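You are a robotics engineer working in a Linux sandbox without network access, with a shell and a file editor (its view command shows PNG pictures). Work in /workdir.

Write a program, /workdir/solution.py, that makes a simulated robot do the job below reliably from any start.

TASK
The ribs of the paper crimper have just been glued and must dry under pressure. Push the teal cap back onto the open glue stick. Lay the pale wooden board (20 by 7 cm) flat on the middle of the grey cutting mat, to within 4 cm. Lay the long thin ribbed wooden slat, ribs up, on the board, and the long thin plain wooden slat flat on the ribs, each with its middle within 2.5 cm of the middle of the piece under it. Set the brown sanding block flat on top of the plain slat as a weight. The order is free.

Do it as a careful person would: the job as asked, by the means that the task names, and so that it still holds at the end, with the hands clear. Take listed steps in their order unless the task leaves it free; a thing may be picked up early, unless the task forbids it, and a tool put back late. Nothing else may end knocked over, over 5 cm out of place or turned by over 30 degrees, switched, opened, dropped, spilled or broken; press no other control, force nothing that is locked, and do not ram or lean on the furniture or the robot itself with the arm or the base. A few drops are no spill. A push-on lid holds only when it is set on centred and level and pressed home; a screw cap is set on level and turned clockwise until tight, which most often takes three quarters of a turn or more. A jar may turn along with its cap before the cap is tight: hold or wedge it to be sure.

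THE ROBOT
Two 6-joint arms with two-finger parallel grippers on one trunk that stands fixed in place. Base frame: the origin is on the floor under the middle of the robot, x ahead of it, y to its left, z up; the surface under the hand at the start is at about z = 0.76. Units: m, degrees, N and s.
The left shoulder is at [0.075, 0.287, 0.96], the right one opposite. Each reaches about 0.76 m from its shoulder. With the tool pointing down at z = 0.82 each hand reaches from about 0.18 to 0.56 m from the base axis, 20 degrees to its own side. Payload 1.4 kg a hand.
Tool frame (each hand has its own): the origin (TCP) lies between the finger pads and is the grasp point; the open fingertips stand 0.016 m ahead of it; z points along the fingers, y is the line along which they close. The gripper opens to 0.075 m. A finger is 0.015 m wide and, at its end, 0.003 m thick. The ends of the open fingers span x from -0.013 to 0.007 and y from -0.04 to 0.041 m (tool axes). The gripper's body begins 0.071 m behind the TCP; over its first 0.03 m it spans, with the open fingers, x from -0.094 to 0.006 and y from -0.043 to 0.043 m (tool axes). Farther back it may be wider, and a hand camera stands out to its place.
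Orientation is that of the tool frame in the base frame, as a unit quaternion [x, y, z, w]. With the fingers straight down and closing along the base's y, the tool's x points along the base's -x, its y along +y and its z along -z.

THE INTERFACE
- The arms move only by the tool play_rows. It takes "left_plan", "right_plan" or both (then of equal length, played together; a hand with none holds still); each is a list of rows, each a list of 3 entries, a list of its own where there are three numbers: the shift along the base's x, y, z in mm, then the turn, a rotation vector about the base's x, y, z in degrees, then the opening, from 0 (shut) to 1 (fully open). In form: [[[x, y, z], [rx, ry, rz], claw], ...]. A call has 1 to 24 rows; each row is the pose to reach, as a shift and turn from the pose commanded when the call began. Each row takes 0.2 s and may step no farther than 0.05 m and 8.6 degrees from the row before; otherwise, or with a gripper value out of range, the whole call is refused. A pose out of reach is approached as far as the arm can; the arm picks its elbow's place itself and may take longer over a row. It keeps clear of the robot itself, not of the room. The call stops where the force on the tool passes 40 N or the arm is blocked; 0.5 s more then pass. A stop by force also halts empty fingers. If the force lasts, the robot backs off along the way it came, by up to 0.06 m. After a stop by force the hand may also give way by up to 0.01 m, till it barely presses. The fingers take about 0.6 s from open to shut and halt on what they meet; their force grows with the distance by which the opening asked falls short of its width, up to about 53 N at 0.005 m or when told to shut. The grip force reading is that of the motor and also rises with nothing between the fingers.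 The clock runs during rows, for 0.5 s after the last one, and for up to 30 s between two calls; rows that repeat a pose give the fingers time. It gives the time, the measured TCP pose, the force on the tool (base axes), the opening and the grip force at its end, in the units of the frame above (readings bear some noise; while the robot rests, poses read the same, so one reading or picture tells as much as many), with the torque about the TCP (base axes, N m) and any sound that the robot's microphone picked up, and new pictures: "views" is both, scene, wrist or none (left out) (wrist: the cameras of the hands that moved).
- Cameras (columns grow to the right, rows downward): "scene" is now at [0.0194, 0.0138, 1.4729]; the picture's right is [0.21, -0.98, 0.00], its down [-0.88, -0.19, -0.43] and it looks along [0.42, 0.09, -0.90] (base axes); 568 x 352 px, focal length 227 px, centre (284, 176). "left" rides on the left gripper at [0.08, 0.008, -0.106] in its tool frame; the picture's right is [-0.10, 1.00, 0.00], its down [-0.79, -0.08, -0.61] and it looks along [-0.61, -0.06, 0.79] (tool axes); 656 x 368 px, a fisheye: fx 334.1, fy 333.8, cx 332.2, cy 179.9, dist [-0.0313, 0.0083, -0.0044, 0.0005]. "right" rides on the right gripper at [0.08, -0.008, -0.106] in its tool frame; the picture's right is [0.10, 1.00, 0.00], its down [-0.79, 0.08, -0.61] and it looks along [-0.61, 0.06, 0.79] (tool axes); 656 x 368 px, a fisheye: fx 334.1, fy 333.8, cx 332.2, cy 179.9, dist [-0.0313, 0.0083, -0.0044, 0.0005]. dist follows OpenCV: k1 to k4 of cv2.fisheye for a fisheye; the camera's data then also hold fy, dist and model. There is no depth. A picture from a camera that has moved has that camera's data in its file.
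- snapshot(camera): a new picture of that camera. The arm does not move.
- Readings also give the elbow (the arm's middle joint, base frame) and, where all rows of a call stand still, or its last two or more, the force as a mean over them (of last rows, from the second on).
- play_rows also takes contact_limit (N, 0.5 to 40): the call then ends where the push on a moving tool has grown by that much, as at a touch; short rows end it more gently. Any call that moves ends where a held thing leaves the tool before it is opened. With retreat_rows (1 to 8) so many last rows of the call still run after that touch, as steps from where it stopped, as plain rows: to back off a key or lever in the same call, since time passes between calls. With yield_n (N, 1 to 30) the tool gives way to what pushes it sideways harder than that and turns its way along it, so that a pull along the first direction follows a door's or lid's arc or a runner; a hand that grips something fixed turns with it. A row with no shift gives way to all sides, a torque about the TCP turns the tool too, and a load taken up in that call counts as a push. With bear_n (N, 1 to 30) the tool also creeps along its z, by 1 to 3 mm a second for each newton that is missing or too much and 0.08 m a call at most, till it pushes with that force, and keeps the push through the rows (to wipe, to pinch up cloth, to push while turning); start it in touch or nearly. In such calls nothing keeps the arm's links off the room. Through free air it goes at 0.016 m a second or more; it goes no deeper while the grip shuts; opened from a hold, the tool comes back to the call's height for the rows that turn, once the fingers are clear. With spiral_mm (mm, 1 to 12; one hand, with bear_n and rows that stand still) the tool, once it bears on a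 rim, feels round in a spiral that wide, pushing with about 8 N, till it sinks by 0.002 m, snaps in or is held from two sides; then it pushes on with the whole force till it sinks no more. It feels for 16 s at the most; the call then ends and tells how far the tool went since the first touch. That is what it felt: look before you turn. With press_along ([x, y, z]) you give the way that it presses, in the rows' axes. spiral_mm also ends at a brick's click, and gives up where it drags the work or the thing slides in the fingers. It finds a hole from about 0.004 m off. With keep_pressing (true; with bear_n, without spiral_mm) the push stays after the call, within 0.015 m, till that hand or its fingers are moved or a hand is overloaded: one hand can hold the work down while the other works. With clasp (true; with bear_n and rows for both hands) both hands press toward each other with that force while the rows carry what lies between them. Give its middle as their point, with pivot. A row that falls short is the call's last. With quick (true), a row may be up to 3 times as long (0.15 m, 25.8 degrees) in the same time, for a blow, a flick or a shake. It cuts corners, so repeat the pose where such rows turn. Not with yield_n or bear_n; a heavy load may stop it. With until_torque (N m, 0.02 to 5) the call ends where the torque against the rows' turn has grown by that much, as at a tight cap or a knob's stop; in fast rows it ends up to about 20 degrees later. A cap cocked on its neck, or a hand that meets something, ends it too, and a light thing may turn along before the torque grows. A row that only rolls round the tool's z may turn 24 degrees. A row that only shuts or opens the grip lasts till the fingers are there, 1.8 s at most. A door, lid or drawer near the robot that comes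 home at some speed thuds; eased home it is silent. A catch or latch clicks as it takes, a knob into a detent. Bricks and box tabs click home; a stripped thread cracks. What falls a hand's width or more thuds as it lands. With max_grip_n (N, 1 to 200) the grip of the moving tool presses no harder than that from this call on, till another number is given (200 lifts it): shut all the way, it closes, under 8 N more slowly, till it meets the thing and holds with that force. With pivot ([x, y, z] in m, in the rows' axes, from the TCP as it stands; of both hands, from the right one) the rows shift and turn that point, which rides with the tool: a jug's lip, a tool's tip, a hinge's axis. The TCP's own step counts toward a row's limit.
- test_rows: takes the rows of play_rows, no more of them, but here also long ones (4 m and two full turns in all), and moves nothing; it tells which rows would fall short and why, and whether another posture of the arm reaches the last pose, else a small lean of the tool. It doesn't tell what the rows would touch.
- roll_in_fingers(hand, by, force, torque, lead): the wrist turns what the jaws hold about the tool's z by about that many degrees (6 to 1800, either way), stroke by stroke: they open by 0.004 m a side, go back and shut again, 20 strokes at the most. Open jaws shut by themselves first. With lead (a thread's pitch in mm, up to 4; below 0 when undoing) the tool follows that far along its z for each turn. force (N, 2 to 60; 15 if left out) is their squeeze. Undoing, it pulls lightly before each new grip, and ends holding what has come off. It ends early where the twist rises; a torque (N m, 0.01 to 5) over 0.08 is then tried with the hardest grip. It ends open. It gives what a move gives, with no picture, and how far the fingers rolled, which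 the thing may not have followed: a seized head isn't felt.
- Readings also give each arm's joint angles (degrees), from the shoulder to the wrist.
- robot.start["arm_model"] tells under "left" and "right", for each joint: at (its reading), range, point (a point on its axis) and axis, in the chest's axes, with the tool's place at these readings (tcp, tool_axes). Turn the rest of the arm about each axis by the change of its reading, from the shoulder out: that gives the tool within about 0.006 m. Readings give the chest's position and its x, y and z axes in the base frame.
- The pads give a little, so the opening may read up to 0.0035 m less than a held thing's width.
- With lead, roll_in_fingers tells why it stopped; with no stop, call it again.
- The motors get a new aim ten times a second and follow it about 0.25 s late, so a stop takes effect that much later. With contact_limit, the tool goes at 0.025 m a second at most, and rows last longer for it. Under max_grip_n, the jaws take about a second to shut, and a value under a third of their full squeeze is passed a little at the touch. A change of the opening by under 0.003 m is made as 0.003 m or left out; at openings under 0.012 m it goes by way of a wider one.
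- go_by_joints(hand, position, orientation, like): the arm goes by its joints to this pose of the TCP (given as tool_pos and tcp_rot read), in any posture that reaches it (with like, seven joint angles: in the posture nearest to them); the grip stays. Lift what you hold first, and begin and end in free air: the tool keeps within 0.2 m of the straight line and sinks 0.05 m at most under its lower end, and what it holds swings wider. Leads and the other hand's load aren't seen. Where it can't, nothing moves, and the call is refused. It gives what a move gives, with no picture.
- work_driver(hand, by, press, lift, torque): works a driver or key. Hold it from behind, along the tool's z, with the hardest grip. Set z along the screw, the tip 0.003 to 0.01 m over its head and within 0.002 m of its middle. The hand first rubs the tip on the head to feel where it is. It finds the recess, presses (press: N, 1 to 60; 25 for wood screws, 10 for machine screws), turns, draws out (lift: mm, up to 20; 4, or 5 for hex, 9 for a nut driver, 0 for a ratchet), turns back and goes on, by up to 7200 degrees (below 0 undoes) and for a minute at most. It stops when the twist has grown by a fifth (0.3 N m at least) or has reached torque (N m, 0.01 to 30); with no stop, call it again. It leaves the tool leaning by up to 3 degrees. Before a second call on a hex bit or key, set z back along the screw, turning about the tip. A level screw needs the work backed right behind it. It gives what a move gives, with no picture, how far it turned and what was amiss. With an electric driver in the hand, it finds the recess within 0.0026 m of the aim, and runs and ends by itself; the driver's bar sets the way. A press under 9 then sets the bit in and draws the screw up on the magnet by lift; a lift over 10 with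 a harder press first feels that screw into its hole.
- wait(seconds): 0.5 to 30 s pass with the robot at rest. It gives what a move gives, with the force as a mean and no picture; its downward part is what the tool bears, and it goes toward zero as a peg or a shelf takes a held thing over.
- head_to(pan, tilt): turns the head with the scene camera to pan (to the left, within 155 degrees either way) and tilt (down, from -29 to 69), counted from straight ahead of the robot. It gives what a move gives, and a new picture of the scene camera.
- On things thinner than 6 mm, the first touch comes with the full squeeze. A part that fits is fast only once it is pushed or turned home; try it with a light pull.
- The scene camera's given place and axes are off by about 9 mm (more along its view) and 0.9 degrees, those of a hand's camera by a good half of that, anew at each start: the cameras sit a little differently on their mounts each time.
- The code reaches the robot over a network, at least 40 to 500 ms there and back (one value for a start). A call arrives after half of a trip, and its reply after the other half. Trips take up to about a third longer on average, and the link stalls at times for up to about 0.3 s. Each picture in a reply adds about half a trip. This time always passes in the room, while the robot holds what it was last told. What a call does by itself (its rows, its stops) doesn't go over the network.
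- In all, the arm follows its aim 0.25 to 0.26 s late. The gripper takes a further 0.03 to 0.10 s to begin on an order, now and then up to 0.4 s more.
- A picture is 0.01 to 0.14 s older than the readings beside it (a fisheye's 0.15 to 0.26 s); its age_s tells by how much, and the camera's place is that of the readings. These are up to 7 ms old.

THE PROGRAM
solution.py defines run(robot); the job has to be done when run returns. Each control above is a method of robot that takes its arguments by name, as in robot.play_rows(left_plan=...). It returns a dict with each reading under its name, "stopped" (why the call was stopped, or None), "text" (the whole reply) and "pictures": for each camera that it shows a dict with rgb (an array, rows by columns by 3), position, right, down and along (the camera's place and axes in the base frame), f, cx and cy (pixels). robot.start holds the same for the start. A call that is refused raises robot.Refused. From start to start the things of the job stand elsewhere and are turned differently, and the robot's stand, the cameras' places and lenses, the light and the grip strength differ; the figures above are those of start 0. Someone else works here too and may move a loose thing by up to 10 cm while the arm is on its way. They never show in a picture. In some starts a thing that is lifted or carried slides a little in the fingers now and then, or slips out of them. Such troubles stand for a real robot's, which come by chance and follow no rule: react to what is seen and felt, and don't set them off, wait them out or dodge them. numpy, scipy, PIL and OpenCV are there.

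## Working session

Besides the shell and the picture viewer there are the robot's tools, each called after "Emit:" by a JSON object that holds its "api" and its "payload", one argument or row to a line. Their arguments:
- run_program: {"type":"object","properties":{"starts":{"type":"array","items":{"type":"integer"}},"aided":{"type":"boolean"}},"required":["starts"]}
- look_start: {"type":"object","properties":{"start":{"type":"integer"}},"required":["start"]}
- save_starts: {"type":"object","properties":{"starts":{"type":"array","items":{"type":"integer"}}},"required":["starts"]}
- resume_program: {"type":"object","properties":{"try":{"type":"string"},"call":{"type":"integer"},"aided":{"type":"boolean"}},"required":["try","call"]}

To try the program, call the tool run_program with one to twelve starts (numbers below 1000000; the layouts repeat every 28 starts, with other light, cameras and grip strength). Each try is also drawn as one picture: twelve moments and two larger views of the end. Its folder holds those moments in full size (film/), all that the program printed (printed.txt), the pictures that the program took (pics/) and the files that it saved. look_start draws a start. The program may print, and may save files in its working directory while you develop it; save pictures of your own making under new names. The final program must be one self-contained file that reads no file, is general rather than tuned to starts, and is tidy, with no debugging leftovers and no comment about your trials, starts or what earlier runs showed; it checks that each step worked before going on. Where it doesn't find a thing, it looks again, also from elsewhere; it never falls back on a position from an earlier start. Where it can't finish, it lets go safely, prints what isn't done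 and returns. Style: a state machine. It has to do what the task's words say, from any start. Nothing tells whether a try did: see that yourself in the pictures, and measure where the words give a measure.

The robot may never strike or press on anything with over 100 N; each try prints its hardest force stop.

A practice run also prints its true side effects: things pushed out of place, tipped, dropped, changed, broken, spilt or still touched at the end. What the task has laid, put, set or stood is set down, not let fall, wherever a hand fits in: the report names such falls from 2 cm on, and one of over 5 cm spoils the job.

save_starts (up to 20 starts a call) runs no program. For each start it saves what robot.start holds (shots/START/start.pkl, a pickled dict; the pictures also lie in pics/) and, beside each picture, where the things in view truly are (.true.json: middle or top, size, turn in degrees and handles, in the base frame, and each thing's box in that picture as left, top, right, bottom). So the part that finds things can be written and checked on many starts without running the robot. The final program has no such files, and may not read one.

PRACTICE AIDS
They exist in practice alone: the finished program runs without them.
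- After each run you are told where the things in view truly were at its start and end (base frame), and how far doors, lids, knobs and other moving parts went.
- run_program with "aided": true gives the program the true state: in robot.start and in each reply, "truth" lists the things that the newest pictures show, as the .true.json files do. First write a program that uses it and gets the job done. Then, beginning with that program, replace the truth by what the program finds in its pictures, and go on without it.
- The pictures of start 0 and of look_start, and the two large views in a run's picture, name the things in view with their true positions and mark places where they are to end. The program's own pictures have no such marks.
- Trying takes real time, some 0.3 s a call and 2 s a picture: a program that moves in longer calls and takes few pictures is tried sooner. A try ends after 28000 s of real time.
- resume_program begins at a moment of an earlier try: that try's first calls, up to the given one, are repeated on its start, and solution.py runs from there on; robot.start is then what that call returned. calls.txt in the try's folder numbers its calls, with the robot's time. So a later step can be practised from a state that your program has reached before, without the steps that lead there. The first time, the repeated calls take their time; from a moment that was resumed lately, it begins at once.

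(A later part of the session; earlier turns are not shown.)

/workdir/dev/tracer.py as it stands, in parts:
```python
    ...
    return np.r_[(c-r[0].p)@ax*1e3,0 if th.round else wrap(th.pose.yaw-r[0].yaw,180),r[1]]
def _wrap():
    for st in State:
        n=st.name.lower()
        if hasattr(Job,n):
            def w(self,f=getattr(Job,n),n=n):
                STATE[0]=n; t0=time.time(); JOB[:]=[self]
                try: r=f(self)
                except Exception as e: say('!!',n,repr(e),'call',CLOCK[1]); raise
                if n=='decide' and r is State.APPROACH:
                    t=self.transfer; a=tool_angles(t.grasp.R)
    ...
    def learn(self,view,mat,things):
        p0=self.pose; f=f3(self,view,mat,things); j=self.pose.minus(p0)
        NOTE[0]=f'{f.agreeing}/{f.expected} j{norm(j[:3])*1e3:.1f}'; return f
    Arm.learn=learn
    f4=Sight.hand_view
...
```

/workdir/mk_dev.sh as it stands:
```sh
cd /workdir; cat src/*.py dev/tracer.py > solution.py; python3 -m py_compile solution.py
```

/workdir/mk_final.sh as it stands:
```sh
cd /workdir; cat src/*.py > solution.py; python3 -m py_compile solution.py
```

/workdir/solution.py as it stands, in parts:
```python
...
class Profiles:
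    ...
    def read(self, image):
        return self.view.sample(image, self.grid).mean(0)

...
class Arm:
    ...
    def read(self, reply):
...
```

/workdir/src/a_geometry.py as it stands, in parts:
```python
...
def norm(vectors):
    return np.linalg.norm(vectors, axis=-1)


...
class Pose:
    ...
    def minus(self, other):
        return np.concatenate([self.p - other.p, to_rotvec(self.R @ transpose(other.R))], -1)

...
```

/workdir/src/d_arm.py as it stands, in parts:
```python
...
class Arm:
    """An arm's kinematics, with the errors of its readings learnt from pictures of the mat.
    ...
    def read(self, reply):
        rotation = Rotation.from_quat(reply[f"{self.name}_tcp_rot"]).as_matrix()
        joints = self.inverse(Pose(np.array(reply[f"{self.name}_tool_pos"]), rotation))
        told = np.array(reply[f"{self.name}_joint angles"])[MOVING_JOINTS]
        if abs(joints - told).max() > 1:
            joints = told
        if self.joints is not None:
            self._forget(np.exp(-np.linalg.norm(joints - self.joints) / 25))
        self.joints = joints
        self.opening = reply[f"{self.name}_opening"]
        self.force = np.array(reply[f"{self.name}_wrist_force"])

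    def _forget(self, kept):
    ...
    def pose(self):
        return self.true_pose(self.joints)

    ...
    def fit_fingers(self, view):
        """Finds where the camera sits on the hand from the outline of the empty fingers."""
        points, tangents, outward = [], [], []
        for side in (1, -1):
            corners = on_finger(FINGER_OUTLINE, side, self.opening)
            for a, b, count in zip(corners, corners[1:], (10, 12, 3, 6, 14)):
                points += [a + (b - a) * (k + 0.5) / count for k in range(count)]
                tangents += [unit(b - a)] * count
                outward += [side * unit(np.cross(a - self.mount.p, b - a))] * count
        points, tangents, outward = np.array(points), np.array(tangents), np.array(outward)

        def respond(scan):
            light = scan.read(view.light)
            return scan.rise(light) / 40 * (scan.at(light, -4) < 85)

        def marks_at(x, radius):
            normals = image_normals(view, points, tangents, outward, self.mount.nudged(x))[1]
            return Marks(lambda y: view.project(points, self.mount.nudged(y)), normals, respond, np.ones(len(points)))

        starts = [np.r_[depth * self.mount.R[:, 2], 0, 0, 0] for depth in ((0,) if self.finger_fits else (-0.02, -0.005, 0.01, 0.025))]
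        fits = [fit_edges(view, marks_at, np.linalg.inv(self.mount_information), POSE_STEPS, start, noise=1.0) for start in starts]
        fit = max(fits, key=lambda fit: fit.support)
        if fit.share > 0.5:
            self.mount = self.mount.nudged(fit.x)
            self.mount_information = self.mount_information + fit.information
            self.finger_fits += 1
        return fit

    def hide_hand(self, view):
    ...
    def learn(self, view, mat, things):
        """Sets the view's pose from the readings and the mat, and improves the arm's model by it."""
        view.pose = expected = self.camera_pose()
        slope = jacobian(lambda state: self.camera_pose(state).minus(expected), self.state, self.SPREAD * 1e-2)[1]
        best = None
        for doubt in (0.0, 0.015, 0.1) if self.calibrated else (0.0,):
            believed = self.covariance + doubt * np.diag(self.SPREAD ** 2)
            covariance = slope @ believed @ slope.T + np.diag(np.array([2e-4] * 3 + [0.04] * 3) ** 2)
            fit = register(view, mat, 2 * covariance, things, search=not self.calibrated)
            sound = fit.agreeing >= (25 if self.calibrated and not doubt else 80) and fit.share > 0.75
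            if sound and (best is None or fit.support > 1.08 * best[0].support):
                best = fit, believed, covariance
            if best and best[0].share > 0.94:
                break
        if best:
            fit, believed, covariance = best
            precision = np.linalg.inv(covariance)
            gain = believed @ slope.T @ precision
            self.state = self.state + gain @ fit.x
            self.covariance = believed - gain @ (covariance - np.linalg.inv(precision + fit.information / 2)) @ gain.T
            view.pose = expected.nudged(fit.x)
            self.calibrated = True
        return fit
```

```bash
cd /workdir && cat src/a_geometry.py src/b_camera.py src/c_mat.py
```

```text
import itertools
from contextlib import suppress
from dataclasses import dataclass, replace
from enum import Enum, auto
from functools import cached_property, partial

import cv2
import numpy as np
from scipy.ndimage import maximum_filter1d, uniform_filter1d
from scipy.spatial.transform import Rotation

X, Y, Z = np.eye(3)

# ---------------------------------------------------------------- geometry
# Metres and degrees. Rotations and poses may be stacked along leading axes.


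def turn(axis, degrees):
    """Rotation matrix about a unit axis."""
    x, y, z = axis
    cross = np.array([[0, -z, y], [z, 0, -x], [-y, x, 0]])
    angle = np.radians(degrees)[..., None, None]
    return np.eye(3) + np.sin(angle) * cross + (1 - np.cos(angle)) * (cross @ cross)


def from_rotvec(degrees):
    return Rotation.from_rotvec(np.radians(degrees)).as_matrix()


def to_rotvec(matrix):
    return np.degrees(Rotation.from_matrix(matrix).as_rotvec())


def transpose(matrix):
    return np.swapaxes(matrix, -1, -2)


def rotate(matrix, vector):
    return (matrix @ np.asarray(vector)[..., None])[..., 0]


def norm(vectors):
    return np.linalg.norm(vectors, axis=-1)


def unit(vectors):
    return vectors / (norm(vectors)[..., None] + 1e-12)


def heading(degrees):
    """Level unit vector."""
    return turn(Z, degrees)[..., 0]


def bearing(vector):
    return np.degrees(np.arctan2(vector[..., 1], vector[..., 0]))


def wrap(degrees, period=360):
    return (degrees + period / 2) % period - period / 2


def combinations(*values):
    """Every combination of the values, as rows."""
    return np.array(list(itertools.product(*values)), float)


def tool_axes(yaw, tilt, lean=0.0):
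    """Fingers down, tipped by `tilt` toward the heading `yaw`, closing across that heading."""
    return turn(Z, yaw) @ turn(X, lean) @ turn(Y, -tilt) @ np.diag([-1.0, 1.0, -1.0])


def tool_angles(axes):
    """Yaw, tilt and lean of a tool."""
    yaw, lean, pitch = Rotation.from_matrix(axes @ np.diag([-1.0, 1.0, -1.0])).as_euler("ZXY", degrees=True)
    return np.array([yaw, -pitch, lean])


@dataclass(frozen=True, eq=False)
class Pose:
    p: np.ndarray
    R: np.ndarray

    def __matmul__(self, other):
        return Pose(self.p + rotate(self.R, other.p), self.R @ other.R)

    def __getitem__(self, index):
        shape = np.broadcast_shapes(self.p.shape[:-1], self.R.shape[:-2])
        return Pose(np.broadcast_to(self.p, shape + (3,))[index], np.broadcast_to(self.R, shape + (3, 3))[index])

    def then(self, pose):
        """These stacked poses and one more."""
        return Pose(np.r_[self.p, [pose.p]], np.r_[self.R, [pose.R]])

    def inverse(self):
        return Pose(-rotate(transpose(self.R), self.p), transpose(self.R))

    def apply(self, points):
        return np.asarray(points) @ transpose(self.R) + (self.p if self.p.ndim == 1 else self.p[..., None, :])

    def shifted(self, shift):
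        return Pose(self.p + shift, self.R)

    def turned(self, axis, degrees):
        """Turned about one of its own axes."""
        return Pose(self.p, self.R @ turn(axis, degrees))

    def nudged(self, step):
        """Moved by a shift and a rotation vector in the parent's axes."""
        return Pose(self.p + step[..., :3], from_rotvec(step[..., 3:6]) @ self.R)

    def minus(self, other):
        return np.concatenate([self.p - other.p, to_rotvec(self.R @ transpose(other.R))], -1)

    @property
    def yaw(self):
        return bearing(self.R[..., 0])


def level_pose(x, y, z, yaw):
    return Pose(np.array([x, y, z], float), turn(Z, yaw))


def apart(a, b):
    """Level distance between two poses."""
    return norm((a.p - b.p)[..., :2])


def jacobian(function, x, steps):
    value = function(x)
    columns = [(function(x + e) - value) / h for e, h in zip(np.diag(steps), steps)]
    return value, np.stack(columns, -1)


POSE_STEPS = np.array([1e-5] * 3 + [1e-3] * 3)


# ---------------------------------------------------------------- pictures

class View:
    """One picture with its lens and its camera's pose."""

    def __init__(self, picture):
        axes = np.array([picture["right"], picture["down"], picture["along"]]).T
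        self.pose = Pose(np.array(picture["position"], float), Rotation.from_matrix(axes).as_matrix())
        self.focal = np.array([picture["f"], picture.get("fy", picture["f"])], float)
        self.centre = np.array([picture["cx"], picture["cy"]], float) - 0.5
        self.fisheye = picture.get("dist")
        self.close = self.fisheye is not None
        self.rgb = cv2.GaussianBlur(np.asarray(picture["rgb"], np.float32), (0, 0), 0.6)
        red, green, blue = cv2.split(self.rgb)
        self.light = (red + green + blue) / 3
        self.yellow = (red + green - 2 * blue) / (red + green + 20)
        self.hidden = np.zeros(self.light.shape, np.float32)

    def balance(self, white):
        """Reckons the pixels' hues against the colour in which the mat's ground appears.

        Overexposed pixels are warmer than they read.
        """
        red, green, blue = cv2.split(self.rgb * (white.mean() / white).astype(np.float32) + 8)
        self.blue = np.log(blue / green)
        self.red = np.maximum(np.log(red / green) + 0.27 * self.blue, np.where(self.rgb[..., 0] > 252, 0, -0.4), dtype=np.float32)
        self.blue = np.where(self.rgb[..., 1] > 252, np.minimum(self.blue, np.maximum(1.6 * self.blue, -0.3)), self.blue)
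        self.contrasts = cv2.merge([self.light, 2.0 * (red - green), 1.5 * (blue - green)])
        self.likenesses = {}

    def likeness(self, hue):
        if hue not in self.likenesses:
            red, red_spread, blue, blue_spread = hue
            self.likenesses[hue] = np.clip(2 - np.hypot((self.red - red) / red_spread, (self.blue - blue) / blue_spread), 0, 1)
        return self.likenesses[hue]

    def _distort(self, angle):
        k, square = self.fisheye, angle * angle
        return 1 + square * (k[0] + square * (k[1] + square * (k[2] + square * k[3])))

    def project(self, points, pose=None):
        pose = pose or self.pose
        local = (np.asarray(points) - pose.p) @ pose.R
        if self.fisheye is None:
            return local[..., :2] / np.maximum(local[..., 2:], 1e-3) * self.focal + self.centre
        radius = np.hypot(local[..., 0], local[..., 1]) + 1e-12
        angle = np.minimum(np.arctan2(radius, local[..., 2]), 1.6)
        return local[..., :2] * (angle * self._distort(angle) / radius)[..., None] * self.focal + self.centre

    def rays(self, pixels):
        flat = (np.asarray(pixels, float) - self.centre) / self.focal
        if self.fisheye is None:
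            return unit(np.concatenate([flat, np.ones_like(flat[..., :1])], -1)) @ self.pose.R.T
        radius = np.linalg.norm(flat, axis=-1, keepdims=True) + 1e-12
        angle = radius
        for _ in range(5):
            angle = radius / self._distort(angle)
        return np.concatenate([flat * np.sin(angle) / radius, np.cos(angle)], -1) @ self.pose.R.T

    def grain(self, point):
        """Metres that a pixel spans at this point."""
        return norm(point - self.pose.p) / self.focal[0]

    def faces(self, point):
        """Whether this is a hand's picture with the point well away from its sides."""
        return self.close and abs(self.project(point)[0] - self.centre[0]) < 0.5 * self.focal[0]

    def at_height(self, pixels, z):
        """Where the pixels' rays meet a level plane."""
        rays = self.rays(pixels)
        return self.pose.p + rays * ((z - self.pose.p[2]) / np.minimum(rays[..., 2:], -1e-3))

    def sample(self, image, pixels, outside=0.0):
        shape = pixels.shape[:-1]
        count = int(np.prod(shape))
        grid = np.zeros((max(1, -(-count // 1024)) * 1024, 2), np.float32)
        grid[:count] = pixels.reshape(-1, 2)
        values = cv2.remap(image, grid.reshape(-1, 1024, 2), None, cv2.INTER_LINEAR,
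                           borderMode=cv2.BORDER_CONSTANT, borderValue=(outside,) * 4)
        return values.reshape((-1,) + image.shape[2:])[:count].reshape(shape + image.shape[2:])

    def shows(self, pixels):
        return self.sample(self.hidden, pixels, outside=1.0) < 0.01

    def hide(self, outline, margin):
        """Marks the convex hull of these pixels as covered."""
        hull = cv2.convexHull(np.clip(outline, -3000, 3000).round().astype(np.int32))
        cv2.fillConvexPoly(self.hidden, hull, 1.0)
        cv2.polylines(self.hidden, [hull], True, 1.0, 2 * margin)


def plane_grid(frame, half_x, half_y, step):
    """Points of a frame's xy plane; columns run along its x, rows along its y."""
    xs, ys = (step * np.arange(-round(half / step), round(half / step) + 1) for half in (half_x, half_y))
    x, y = np.meshgrid(xs, ys)
    return frame.apply(np.stack([x, y, np.zeros_like(x)], -1))


def image_normals(view, points, tangents, outward, pose=None):
    """Pixels of points on an edge, its normals in the picture, and pixels per mm along them."""
    pixels = view.project(points, pose)
    along = unit(view.project(points + 1e-3 * tangents, pose) - pixels)
    normals = np.stack([-along[:, 1], along[:, 0]], 1)
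    scale = ((view.project(points + 1e-3 * outward, pose) - pixels) * normals).sum(1)
    return pixels, normals * np.where(scale < 0, -1, 1)[:, None], abs(scale)


class Profiles:
    """Short scan lines across expected edges."""

    STEP = 0.5
    SPAN = 4

    def __init__(self, view, pixels, normals, radius):
        self.view = view
        offsets = np.arange(-radius - self.SPAN * self.STEP, radius + (self.SPAN + 0.5) * self.STEP, self.STEP)
        self.offsets = offsets[self.SPAN:-self.SPAN]
        line = pixels[:, None] + offsets[:, None] * normals[:, None]
        sideways = np.stack([-normals[:, 1], normals[:, 0]], 1)[:, None]
        self.grid = np.stack([line + k * sideways for k in (-1.5, 0, 1.5)])
        shown = view.shows(line)
        self.shown = self.at(shown, -4) & self.at(shown, 0) & self.at(shown, 4)

    def read(self, image):
        return self.view.sample(image, self.grid).mean(0)

    def at(self, values, shift):
        return values[:, self.SPAN + shift:values.shape[1] - self.SPAN + shift]

    def rise(self, values):
        return (self.at(values, 4) + self.at(values, 2) - self.at(values, -2) - self.at(values, -4)) / 2

    def dip(self, values):
        return np.minimum(self.at(values, 4), self.at(values, -4)) - self.at(values, 0)

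    def peaks(self, response):
        """Whether each line has a peak, and how far along it that lies."""
        response = np.where(self.shown, response, 0)
        best = np.clip(response.argmax(1), 1, response.shape[1] - 2)
        before, top, after = (response[np.arange(len(best)), best + k] for k in (-1, 0, 1))
        found = (top > 1) & (top >= np.maximum(before, after)) & (np.minimum(before, after) > 0)
        fine = np.clip((before - after) / (2 * np.minimum(before - 2 * top + after, -1e-6)), -0.5, 0.5)
        return found, self.offsets[best] + self.STEP * fine


@dataclass
class Marks:
    """Points on the edges that a picture should show."""

    pixels: callable      # from the state that is fitted
    normals: np.ndarray
    respond: callable     # from Profiles; 1 is the least response that counts
    weights: np.ndarray   # marks of less than half weight need not be found


@dataclass
class Fit:
    x: np.ndarray
    information: np.ndarray
    agreeing: int = 0
    expected: int = 0
    bonus: int = 0

    @property
    def share(self):
        return self.agreeing / max(self.expected, 1)

    @property
    def support(self):
        """Marks for it less marks against it."""
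        return 2 * self.agreeing - self.expected


def best_step(scan, response, slope, prior, radius):
    """The step of the state that puts most marks on edges, by a random search that narrows."""
    gain = np.where(scan.shown, np.clip(response - 0.5, 0, 1.5), 0.4)
    random, steps, width = np.random.default_rng(0), np.zeros((1, len(prior))), radius / 2
    while width > 0.7:
        size = 1 + 2 * round(width * 0.4 / scan.STEP)
        soft = uniform_filter1d(maximum_filter1d(gain, size, axis=1), size, axis=1)
        spread = np.linalg.cholesky(np.linalg.inv(prior / 2 + slope.T @ slope / len(slope) / width ** 2))
        tried = steps[:, None] + random.normal(size=(len(steps), 2000 // len(steps), len(prior))) @ spread.T
        steps = np.r_[steps, tried.reshape(-1, len(prior))]
        columns = np.rint((steps @ slope.T - scan.offsets[0]) / scan.STEP).astype(int)
        scores = np.where((columns >= 0) & (columns < soft.shape[1]), soft[np.arange(len(slope)), columns % soft.shape[1]], 0.2)
        scores = scores.sum(1) - len(slope) * 0.004 * ((steps @ prior) * steps).sum(1)
        steps, width = steps[np.argsort(-scores)[:16]], width / 1.7
    return steps[0]


def fit_edges(view, marks_at, covariance, steps, start=None, noise=1.5):
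    """Finds the state, likely within `covariance` of zero, at which the marks lie on the picture's edges."""
    prior = np.linalg.inv(covariance)
    x = np.zeros(len(prior)) if start is None else start
    for radius in (None, 4, 3, 2):
        marks = marks_at(x, radius)
        if len(marks.weights) < 6:
            return Fit(x, np.zeros_like(prior))
        pixels, slope = jacobian(marks.pixels, x, steps)
        slope = (slope * marks.normals[..., None]).sum(1)
        if radius is None:
            reach = np.clip(3.5 * np.sqrt(((slope @ covariance) * slope).sum(1)).mean(), 5, 40).round()
            scan = Profiles(view, pixels, marks.normals, 1.3 * reach // 1)
            x = x + best_step(scan, marks.respond(scan), slope, prior, reach)
            continue
        scan = Profiles(view, pixels, marks.normals, radius)
        found, offsets = scan.peaks(marks.respond(scan))
        miss = -offsets
        for cut in np.maximum(radius * np.array([1.0, 0.7, 0.5]), 1.3):
            weight = found * marks.weights * np.clip(1 - (miss / cut) ** 2, 0, 1) ** 2 / noise ** 2
            information = slope.T @ (slope * weight[:, None])
            step = -np.linalg.solve(information + prior, slope.T @ (weight * miss) + prior @ x)
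            x, miss = x + step, miss + slope @ step
    counted, hit = (marks.weights >= 0.5) & scan.shown[:, len(scan.offsets) // 2], found & (abs(miss) < 1.5)
    return Fit(x, information, int((counted & hit).sum()), int(counted.sum()), int((hit & ~counted).sum()))


# ---------------------------------------------------------------- the mat as a landmark

INCH = 0.0254
SQUARE_EDGE, MAT_EDGE, GRID_LINE = range(3)
HEAD_DOUBT = np.diag(np.array([0.01] * 3 + [1.0] * 3) ** 2)


def mat_marks():
    """Points, normals (toward the lighter or yellower side) and kinds of the mat's edges and lines."""
    marks = []
    frames = [((k * INCH, k * INCH), (-1) ** k, SQUARE_EDGE) for k in (1, 2, 3, 4)] + [(MAT_HALF, 1, MAT_EDGE)]
    for across, along, i in ((X, Y, 0), (Y, X, 1)):
        for (half, polarity, kind), side in itertools.product(frames, (1, -1)):
            for s in np.arange(0.004 - half[1 - i], half[1 - i] - 0.003, 0.005):
                marks.append((side * half[i] * across + s * along, side * polarity * across, kind))
        lines, cells = ((5, 8), (8, 5))[i]
        for line, cell in itertools.product(range(-lines, lines + 1), np.arange(-cells, cells) + 0.5):
            if max(abs(line), abs(cell)) > 4:
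                marks += [(INCH * (line * across + (cell + s) * along), across, GRID_LINE) for s in (-0.2, 0.2)]
    return tuple(np.array(column) for column in zip(*marks))


MARK_POINTS, MARK_NORMALS, MARK_KINDS = mat_marks()


def mat_evidence(view):
    """Per pixel: looks like the mat's ground, like its dark print, like the table."""
    shown = view.hidden < 0.5
    bright = cv2.dilate(view.light * shown, np.ones((41, 41), np.uint8))
    relative = view.light / (cv2.GaussianBlur(bright, (0, 0), 12) + 1)
    classes = [(view.yellow < 0.3) & (relative > 0.72),
               (view.yellow < 0.08) & (relative < 0.62) & (relative > 0.2),
               view.yellow > 0.42]
    return (np.stack(classes, -1) & shown[..., None]).astype(np.float32)


def search_mat(view, guess, reach, yaws, scales, step=0.004):
    """Coarse search round a guess; gives the pose at which the mat appears, and its apparent scale."""
    radius = np.hypot(*MAT_HALF) if max(abs(yaw) for yaw in yaws) > 15 else MAT_HALF + 0.025
    half = np.broadcast_to(radius, 2)
    ground = plane_grid(guess, *(half + reach), step)
    evidence = view.sample(mat_evidence(view), view.project(ground))
    best = (-np.inf,)
    for yaw, scale in itertools.product(yaws, scales):
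        local = abs(plane_grid(level_pose(0, 0, 0, -yaw), *half, step)[..., :2]) / scale
        ring = local.max(-1) // INCH
        dark, inside = (ring == 1) | (ring == 3), (local < MAT_HALF).all(-1)
        rim = (local < MAT_HALF + 0.025).all(-1) & ~inside
        template = np.stack([np.select([dark, ring < 4, inside, rim], [-2, 1, 0.3, -0.5]),
                             np.select([dark, inside], [2, -2]),
                             np.select([inside, rim], [-0.3, 0.5])], -1).astype(np.float32)
        _, score, _, (column, row) = cv2.minMaxLoc(cv2.matchTemplate(evidence, template, cv2.TM_CCORR))
        if score > best[0]:
            middle = ground[row + template.shape[0] // 2, column + template.shape[1] // 2]
            best = (score, Pose(middle, guess.R @ turn(Z, yaw)), scale)
    return best[1:]


def register(view, mat, covariance, things, search):
    """Fits the camera's pose to the mat; the fit's x is the step from view.pose."""
    points, outward = mat.apply(MARK_POINTS), MARK_NORMALS @ mat.R.T
    tangents = np.cross(outward, Z)
    uncovered = ~covered(view.pose.p, points, things, 0.005)
    start = None
    if search:
        apparent, scale = search_mat(view, mat, 0.08, (-6, -3, 0, 3, 6), (0.9, 0.95, 1, 1.05, 1.1))
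        relative = apparent.inverse() @ view.pose
        start = (mat @ Pose(relative.p / scale, relative.R)).minus(view.pose)

    def marks_at(x, radius):
        pixels, normals, scale = image_normals(view, points, tangents, outward, view.pose.nudged(x))
        spacing = scale * INCH * 1000
        resolved = np.where(MARK_KINDS == GRID_LINE, (spacing > 12) & (radius in (2, 3)), spacing > 4)
        usable = view.shows(pixels) & uncovered & resolved
        kinds = MARK_KINDS[usable, None]

        def respond(scan):
            light, yellow = scan.read(view.light), scan.read(view.yellow)
            level = np.percentile(light, 90, axis=1, keepdims=True) + 10
            grey = [scan.at(yellow, k) < 0.33 for k in (-4, 0, 4)]
            return np.select([kinds == SQUARE_EDGE, kinds == MAT_EDGE],
                             [scan.rise(light) / level / 0.15 * (grey[0] & grey[2]), scan.rise(yellow) / 0.1 * grey[0]],
                             scan.dip(light) / level / 0.015 * grey[1])

        return Marks(lambda y: view.project(points[usable], view.pose.nudged(y)), normals[usable], respond,
                     np.array([1.0, 0.5, 0.45])[kinds[:, 0]])

    return fit_edges(view, marks_at, covariance, POSE_STEPS, start)


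def find_mat(view):
    """The mat's pose, taking the camera to be where it is said to be."""
    ahead = level_pose(*view.at_height(view.centre, MAT_TOP), 0)
    mat = search_mat(view, ahead, 0.25, range(-90, 90, 5), (1,), step=0.005)[0]
    fitted = view.pose.nudged(register(view, mat, HEAD_DOUBT, [], search=True).x)
    middle, first, second = view.at_height(view.project(mat.apply([0 * X, -0.1 * X, 0.1 * X]), fitted), MAT_TOP)
    return level_pose(*middle, bearing(second - first))


def mat_white(view, mat, things):
    """The colour in which the mat's ground appears; None if too little of it shows."""
    points = mat.apply(MARK_POINTS[MARK_KINDS == GRID_LINE] + [0.008, 0.008, 0])
    pixels = view.project(points)
    colours = view.sample(view.rgb, pixels)
    bare = view.shows(pixels) & ~covered(view.pose.p, points, things, 0.01) & (view.sample(view.yellow, pixels) < 0.25)
    colours = colours[bare & (colours.max(1) < 250)]
    return np.median(colours, 0) if len(colours) > 25 else None
```

```bash
cd /workdir && sh mk_final.sh && python3 - <<'E'
import ast,re,collections
s=open('solution.py').read(); t=ast.parse(s)
names=collections.Counter(re.findall(r'[A-Za-z_]\w*',s))
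defs=set()
for n in ast.walk(t):
    if isinstance(n,(ast.FunctionDef,ast.ClassDef)): defs.add(n.name)
    if isinstance(n,ast.Name) and isinstance(n.ctx,ast.Store): defs.add(n.id)
    if isinstance(n,ast.Attribute) and isinstance(n.ctx,ast.Store): defs.add(n.attr)
    if isinstance(n,ast.alias): defs.add((n.asname or n.name).split('.')[0])
    if isinstance(n,ast.arg): defs.add(n.arg)
print([d for d in sorted(defs) if names[d]<2])
loads=collections.Counter(n.attr for n in ast.walk(t) if isinstance(n,ast.Attribute) and isinstance(n.ctx,ast.Load))
print('attrs never read',sorted({n.attr for n in ast.walk(t) if isinstance(n,ast.Attribute) and isinstance(n.ctx,ast.Store) and not loads[n.attr]}))
for f in ast.walk(t):
    if isinstance(f,ast.FunctionDef):
        used={n.id for n in ast.walk(f) if isinstance(n,ast.Name) and isinstance(n.ctx,ast.Load)}
        un=[a.arg for a in f.args.args if a.arg not in used and a.arg!='self']+[n.id for n in ast.walk(f) if isinstance(n,ast.Name) and isinstance(n.ctx,ast.Store) and n.id not in used and n.id!='_']
        if un: print(f.name,un)
print(max(map(len,s.splitlines())), sum(len(l)>130 for l in s.splitlines()), sum(len(l)>120 for l in s.splitlines()))
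E
```

```text
['__getitem__', '__matmul__', 'approach', 'confirm', 'decide', 'force', 'give_up', 'press_cap', 'recover', 'release', 'set_down']
attrs never read ['force']
marks_at ['radius']
marks_at ['radius']
138 10 32
```

```bash
cd /workdir && cp solution.py /tmp/before.py && python3 - <<'E'
def sub(f,a,b):
    f='src/'+f
    s=open(f).read(); assert s.count(a)==1,(f,a,s.count(a)); open(f,'w').write(s.replace(a,b))
sub('a_geometry.py','import itertools\n','''"""Caps the glue stick and stacks board, ribbed slat, plain slat and sanding block on the cutting mat.

The printed mat is the landmark: it places every picture and corrects the arms' readings. The things
are found by their colour and outline, and are checked anew in every picture, also while they are held.

The job is a state machine that moves one thing at a time:

    SURVEY -> SEARCH -> DECIDE -> APPROACH -> GRASP -> CARRY -> PRESS_CAP or SET_DOWN -> RELEASE -> DECIDE
    DECIDE -> CONFIRM -> DONE              when nothing is left to do
    any state -> RECOVER -> SURVEY         when a step did not work
    any state -> GIVE_UP -> DONE           after too many setbacks
"""

import itertools
''')
sub('d_arm.py','''        self.force = np.array(reply[f"{self.name}_wrist_force"])
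''','')
sub('d_arm.py','''            self.finger_fits += 1
        return fit
''','''            self.finger_fits += 1
''')
sub('d_arm.py','''            self.calibrated = True
        return fit
''','''            self.calibrated = True
''')
s=open('dev/tracer.py').read()
s=s.replace('''        p0=self.pose; f=f3(self,view,mat,things); j=self.pose.minus(p0)
        NOTE[0]=f'{f.agreeing}/{f.expected} j{norm(j[:3])*1e3:.1f}'; return f
''','''        p0=self.pose; f3(self,view,mat,things); j=self.pose.minus(p0); f=REG[0]
        NOTE[0]=f'{f.agreeing}/{f.expected} j{norm(j[:3])*1e3:.1f}'
''').replace("def _wrap():\n","""REG=[None]; _register=register
def register(*a,**k):
    REG[0]=_register(*a,**k); return REG[0]
_read=Arm.read
def _rd(self,reply):
    _read(self,reply); self.force=np.array(reply[f'{self.name}_wrist_force'])
Arm.read=_rd
def _wrap():
""")
open('dev/tracer.py','w').write(s)
E
awk 'length>120{print FILENAME": "$0}' src/*.py
```

```text
src/b_camera.py:         self.red = np.maximum(np.log(red / green) + 0.27 * self.blue, np.where(self.rgb[..., 0] > 252, 0, -0.4), dtype=np.float32)
src/b_camera.py:         self.blue = np.where(self.rgb[..., 1] > 252, np.minimum(self.blue, np.maximum(1.6 * self.blue, -0.3)), self.blue)
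src/b_camera.py:             self.likenesses[hue] = np.clip(2 - np.hypot((self.red - red) / red_spread, (self.blue - blue) / blue_spread), 0, 1)
src/b_camera.py:         scores = np.where((columns >= 0) & (columns < soft.shape[1]), soft[np.arange(len(slope)), columns % soft.shape[1]], 0.2)
src/c_0things.py:     tops = [other.top for other in others if other.name in lower and other.gap(thing.pose.p) < 0 and other.top < thing.bottom + 0.013]
src/d_arm.py:         bend = np.arccos(np.clip((out ** 2 + up ** 2 - UPPER_ARM ** 2 - forearm ** 2) / (2 * UPPER_ARM * forearm), -1, 1))
src/d_arm.py:         shoulder = np.degrees(np.arctan2(out, up) - np.arctan2(forearm * np.sin(bend), UPPER_ARM + forearm * np.cos(bend)))
src/d_arm.py:         starts = [np.r_[depth * self.mount.R[:, 2], 0, 0, 0] for depth in ((0,) if self.finger_fits else (-0.02, -0.005, 0.01, 0.025))]
src/d_arm.py:         fits = [fit_edges(view, marks_at, np.linalg.inv(self.mount_information), POSE_STEPS, start, noise=1.0) for start in starts]
src/e_planning.py:             transfers += [Transfer(arm, self.thing, grasps[k], pose, cost[k]) for k in np.argsort(cost)[:3] if cost[k] < np.inf]
src/e_planning.py:             cost = costs[k] + sum(rate(arm, poses, picks.hand, []) for poses in (tools, tools.shifted(-0.05 * Z), tipped))
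src/e_planning.py:         boards += [(DETOUR_COST * level + (norm(shift) / 0.022) ** 2 + (yaw / 60) ** 2, Pose(mat.p + shift, turn(Z, yaw)), 0)
src/e_planning.py:                     for more, standing in stick_spots(mat, stick, stick_home, board, [scene[thing.name] for thing in STACK])]
src/e_planning.py:     neighbours = [other for other in others if other.name != thing.name] + ([] if thing.name == BOARD.name else [lane(board)])
src/e_planning.py:                                           for yaw, tilt in ((0, 0), (25, 0), (-25, 0), (50, 0), (-50, 0), (0, 12))])[:, None]
src/e_planning.py:     if BOARD.name not in scene or apart(scene[BOARD.name].pose, mat) > BOARD_TOLERANCE or scene[BOARD.name].bottom > MAT_TOP + 0.001:
src/g_0finding.py:     return fit_thing(view, thing, lambda x: slid(thing, x), (spread * (2 if thing.slat else 1), spread, turn_spread), others)
src/g_0finding.py:             possible = hanging.p[2] < (pads @ held).p[2] + 0.003 and hanging.apply(thing.corners)[:, 2].min() > TABLE_TOP - 0.008
src/g_0finding.py:     points = thing.pose.apply(combinations(np.linspace(-0.75, 0.75, 21), np.linspace(-0.5, 0.5, 5), [1]) * [*thing.half, thing.height])
src/g_0finding.py:     layers = [(part.hue, part.bottom + part.height * share) for part in coloured_parts(guess) for share in (0.3, 0.6, 0.9)]
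src/g_sight.py:     return [Thing("border", 2 * MAT_HALF[1 - k % 2], 0.022, 0.005, pose=mat @ level_pose(*MAT_HALF[k % 2] * heading(90 * k), 90 * k + 90))
src/g_sight.py:         self.scene[thing.name] = resting(fallen, self.mat, [other for other in self.things() if other.name != thing.name])
src/g_sight.py:         last = resting(kind.at(self.scene[kind.name].pose), self.mat, others) if kind.name in self.scene else kind.at(self.mat)
src/g_sight.py:         if kept.support < -0.5 and kept.fit.share < 0.35 and not (kind.round and axis_has_hue(view, last, others, unseen=True)):
src/g_sight.py:         if not (sure or kind.name in self.scene and kept.support > enough and kept.clear and self.credible(view, kept, others)):
src/g_sight.py:         clear = [sighting for sighting in (sighted(first.thing, along) for along in np.arange(-0.06, 0.061, 0.02)) if sighting.clear]
src/g_sight.py:         """How often a hand's view has missed the thing at this place; if it is found there time and again, that view errs."""
src/h_job.py:         way, cost = carrying_route(self.transfer, arm.pose, self.place_pose().shifted(lift * Z), self.scene.values(), self.sight.mat)
src/h_job.py:         for step in (self.free_hand, partial(self.free_hand, go_back=False), *(partial(self.park, arm) for arm in self.arms)):
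src/h_job.py:         transfers = [transfer.dearer(3 * max(self.failed.count((transfer.arm, transfer.thing.name)) - 1, 0)) for transfer in transfers]
src/h_job.py:             way, cost = route(arm, arm.pose, goal, Body.of_hand(arm.opening), self.scene.values(), floor, self.sight.mat)
src/h_job.py:             way, cost = carrying_route(self.transfer, arm.pose, origin.shifted(CARRY_GAP * Z), self.scene.values(), self.sight.mat)
```

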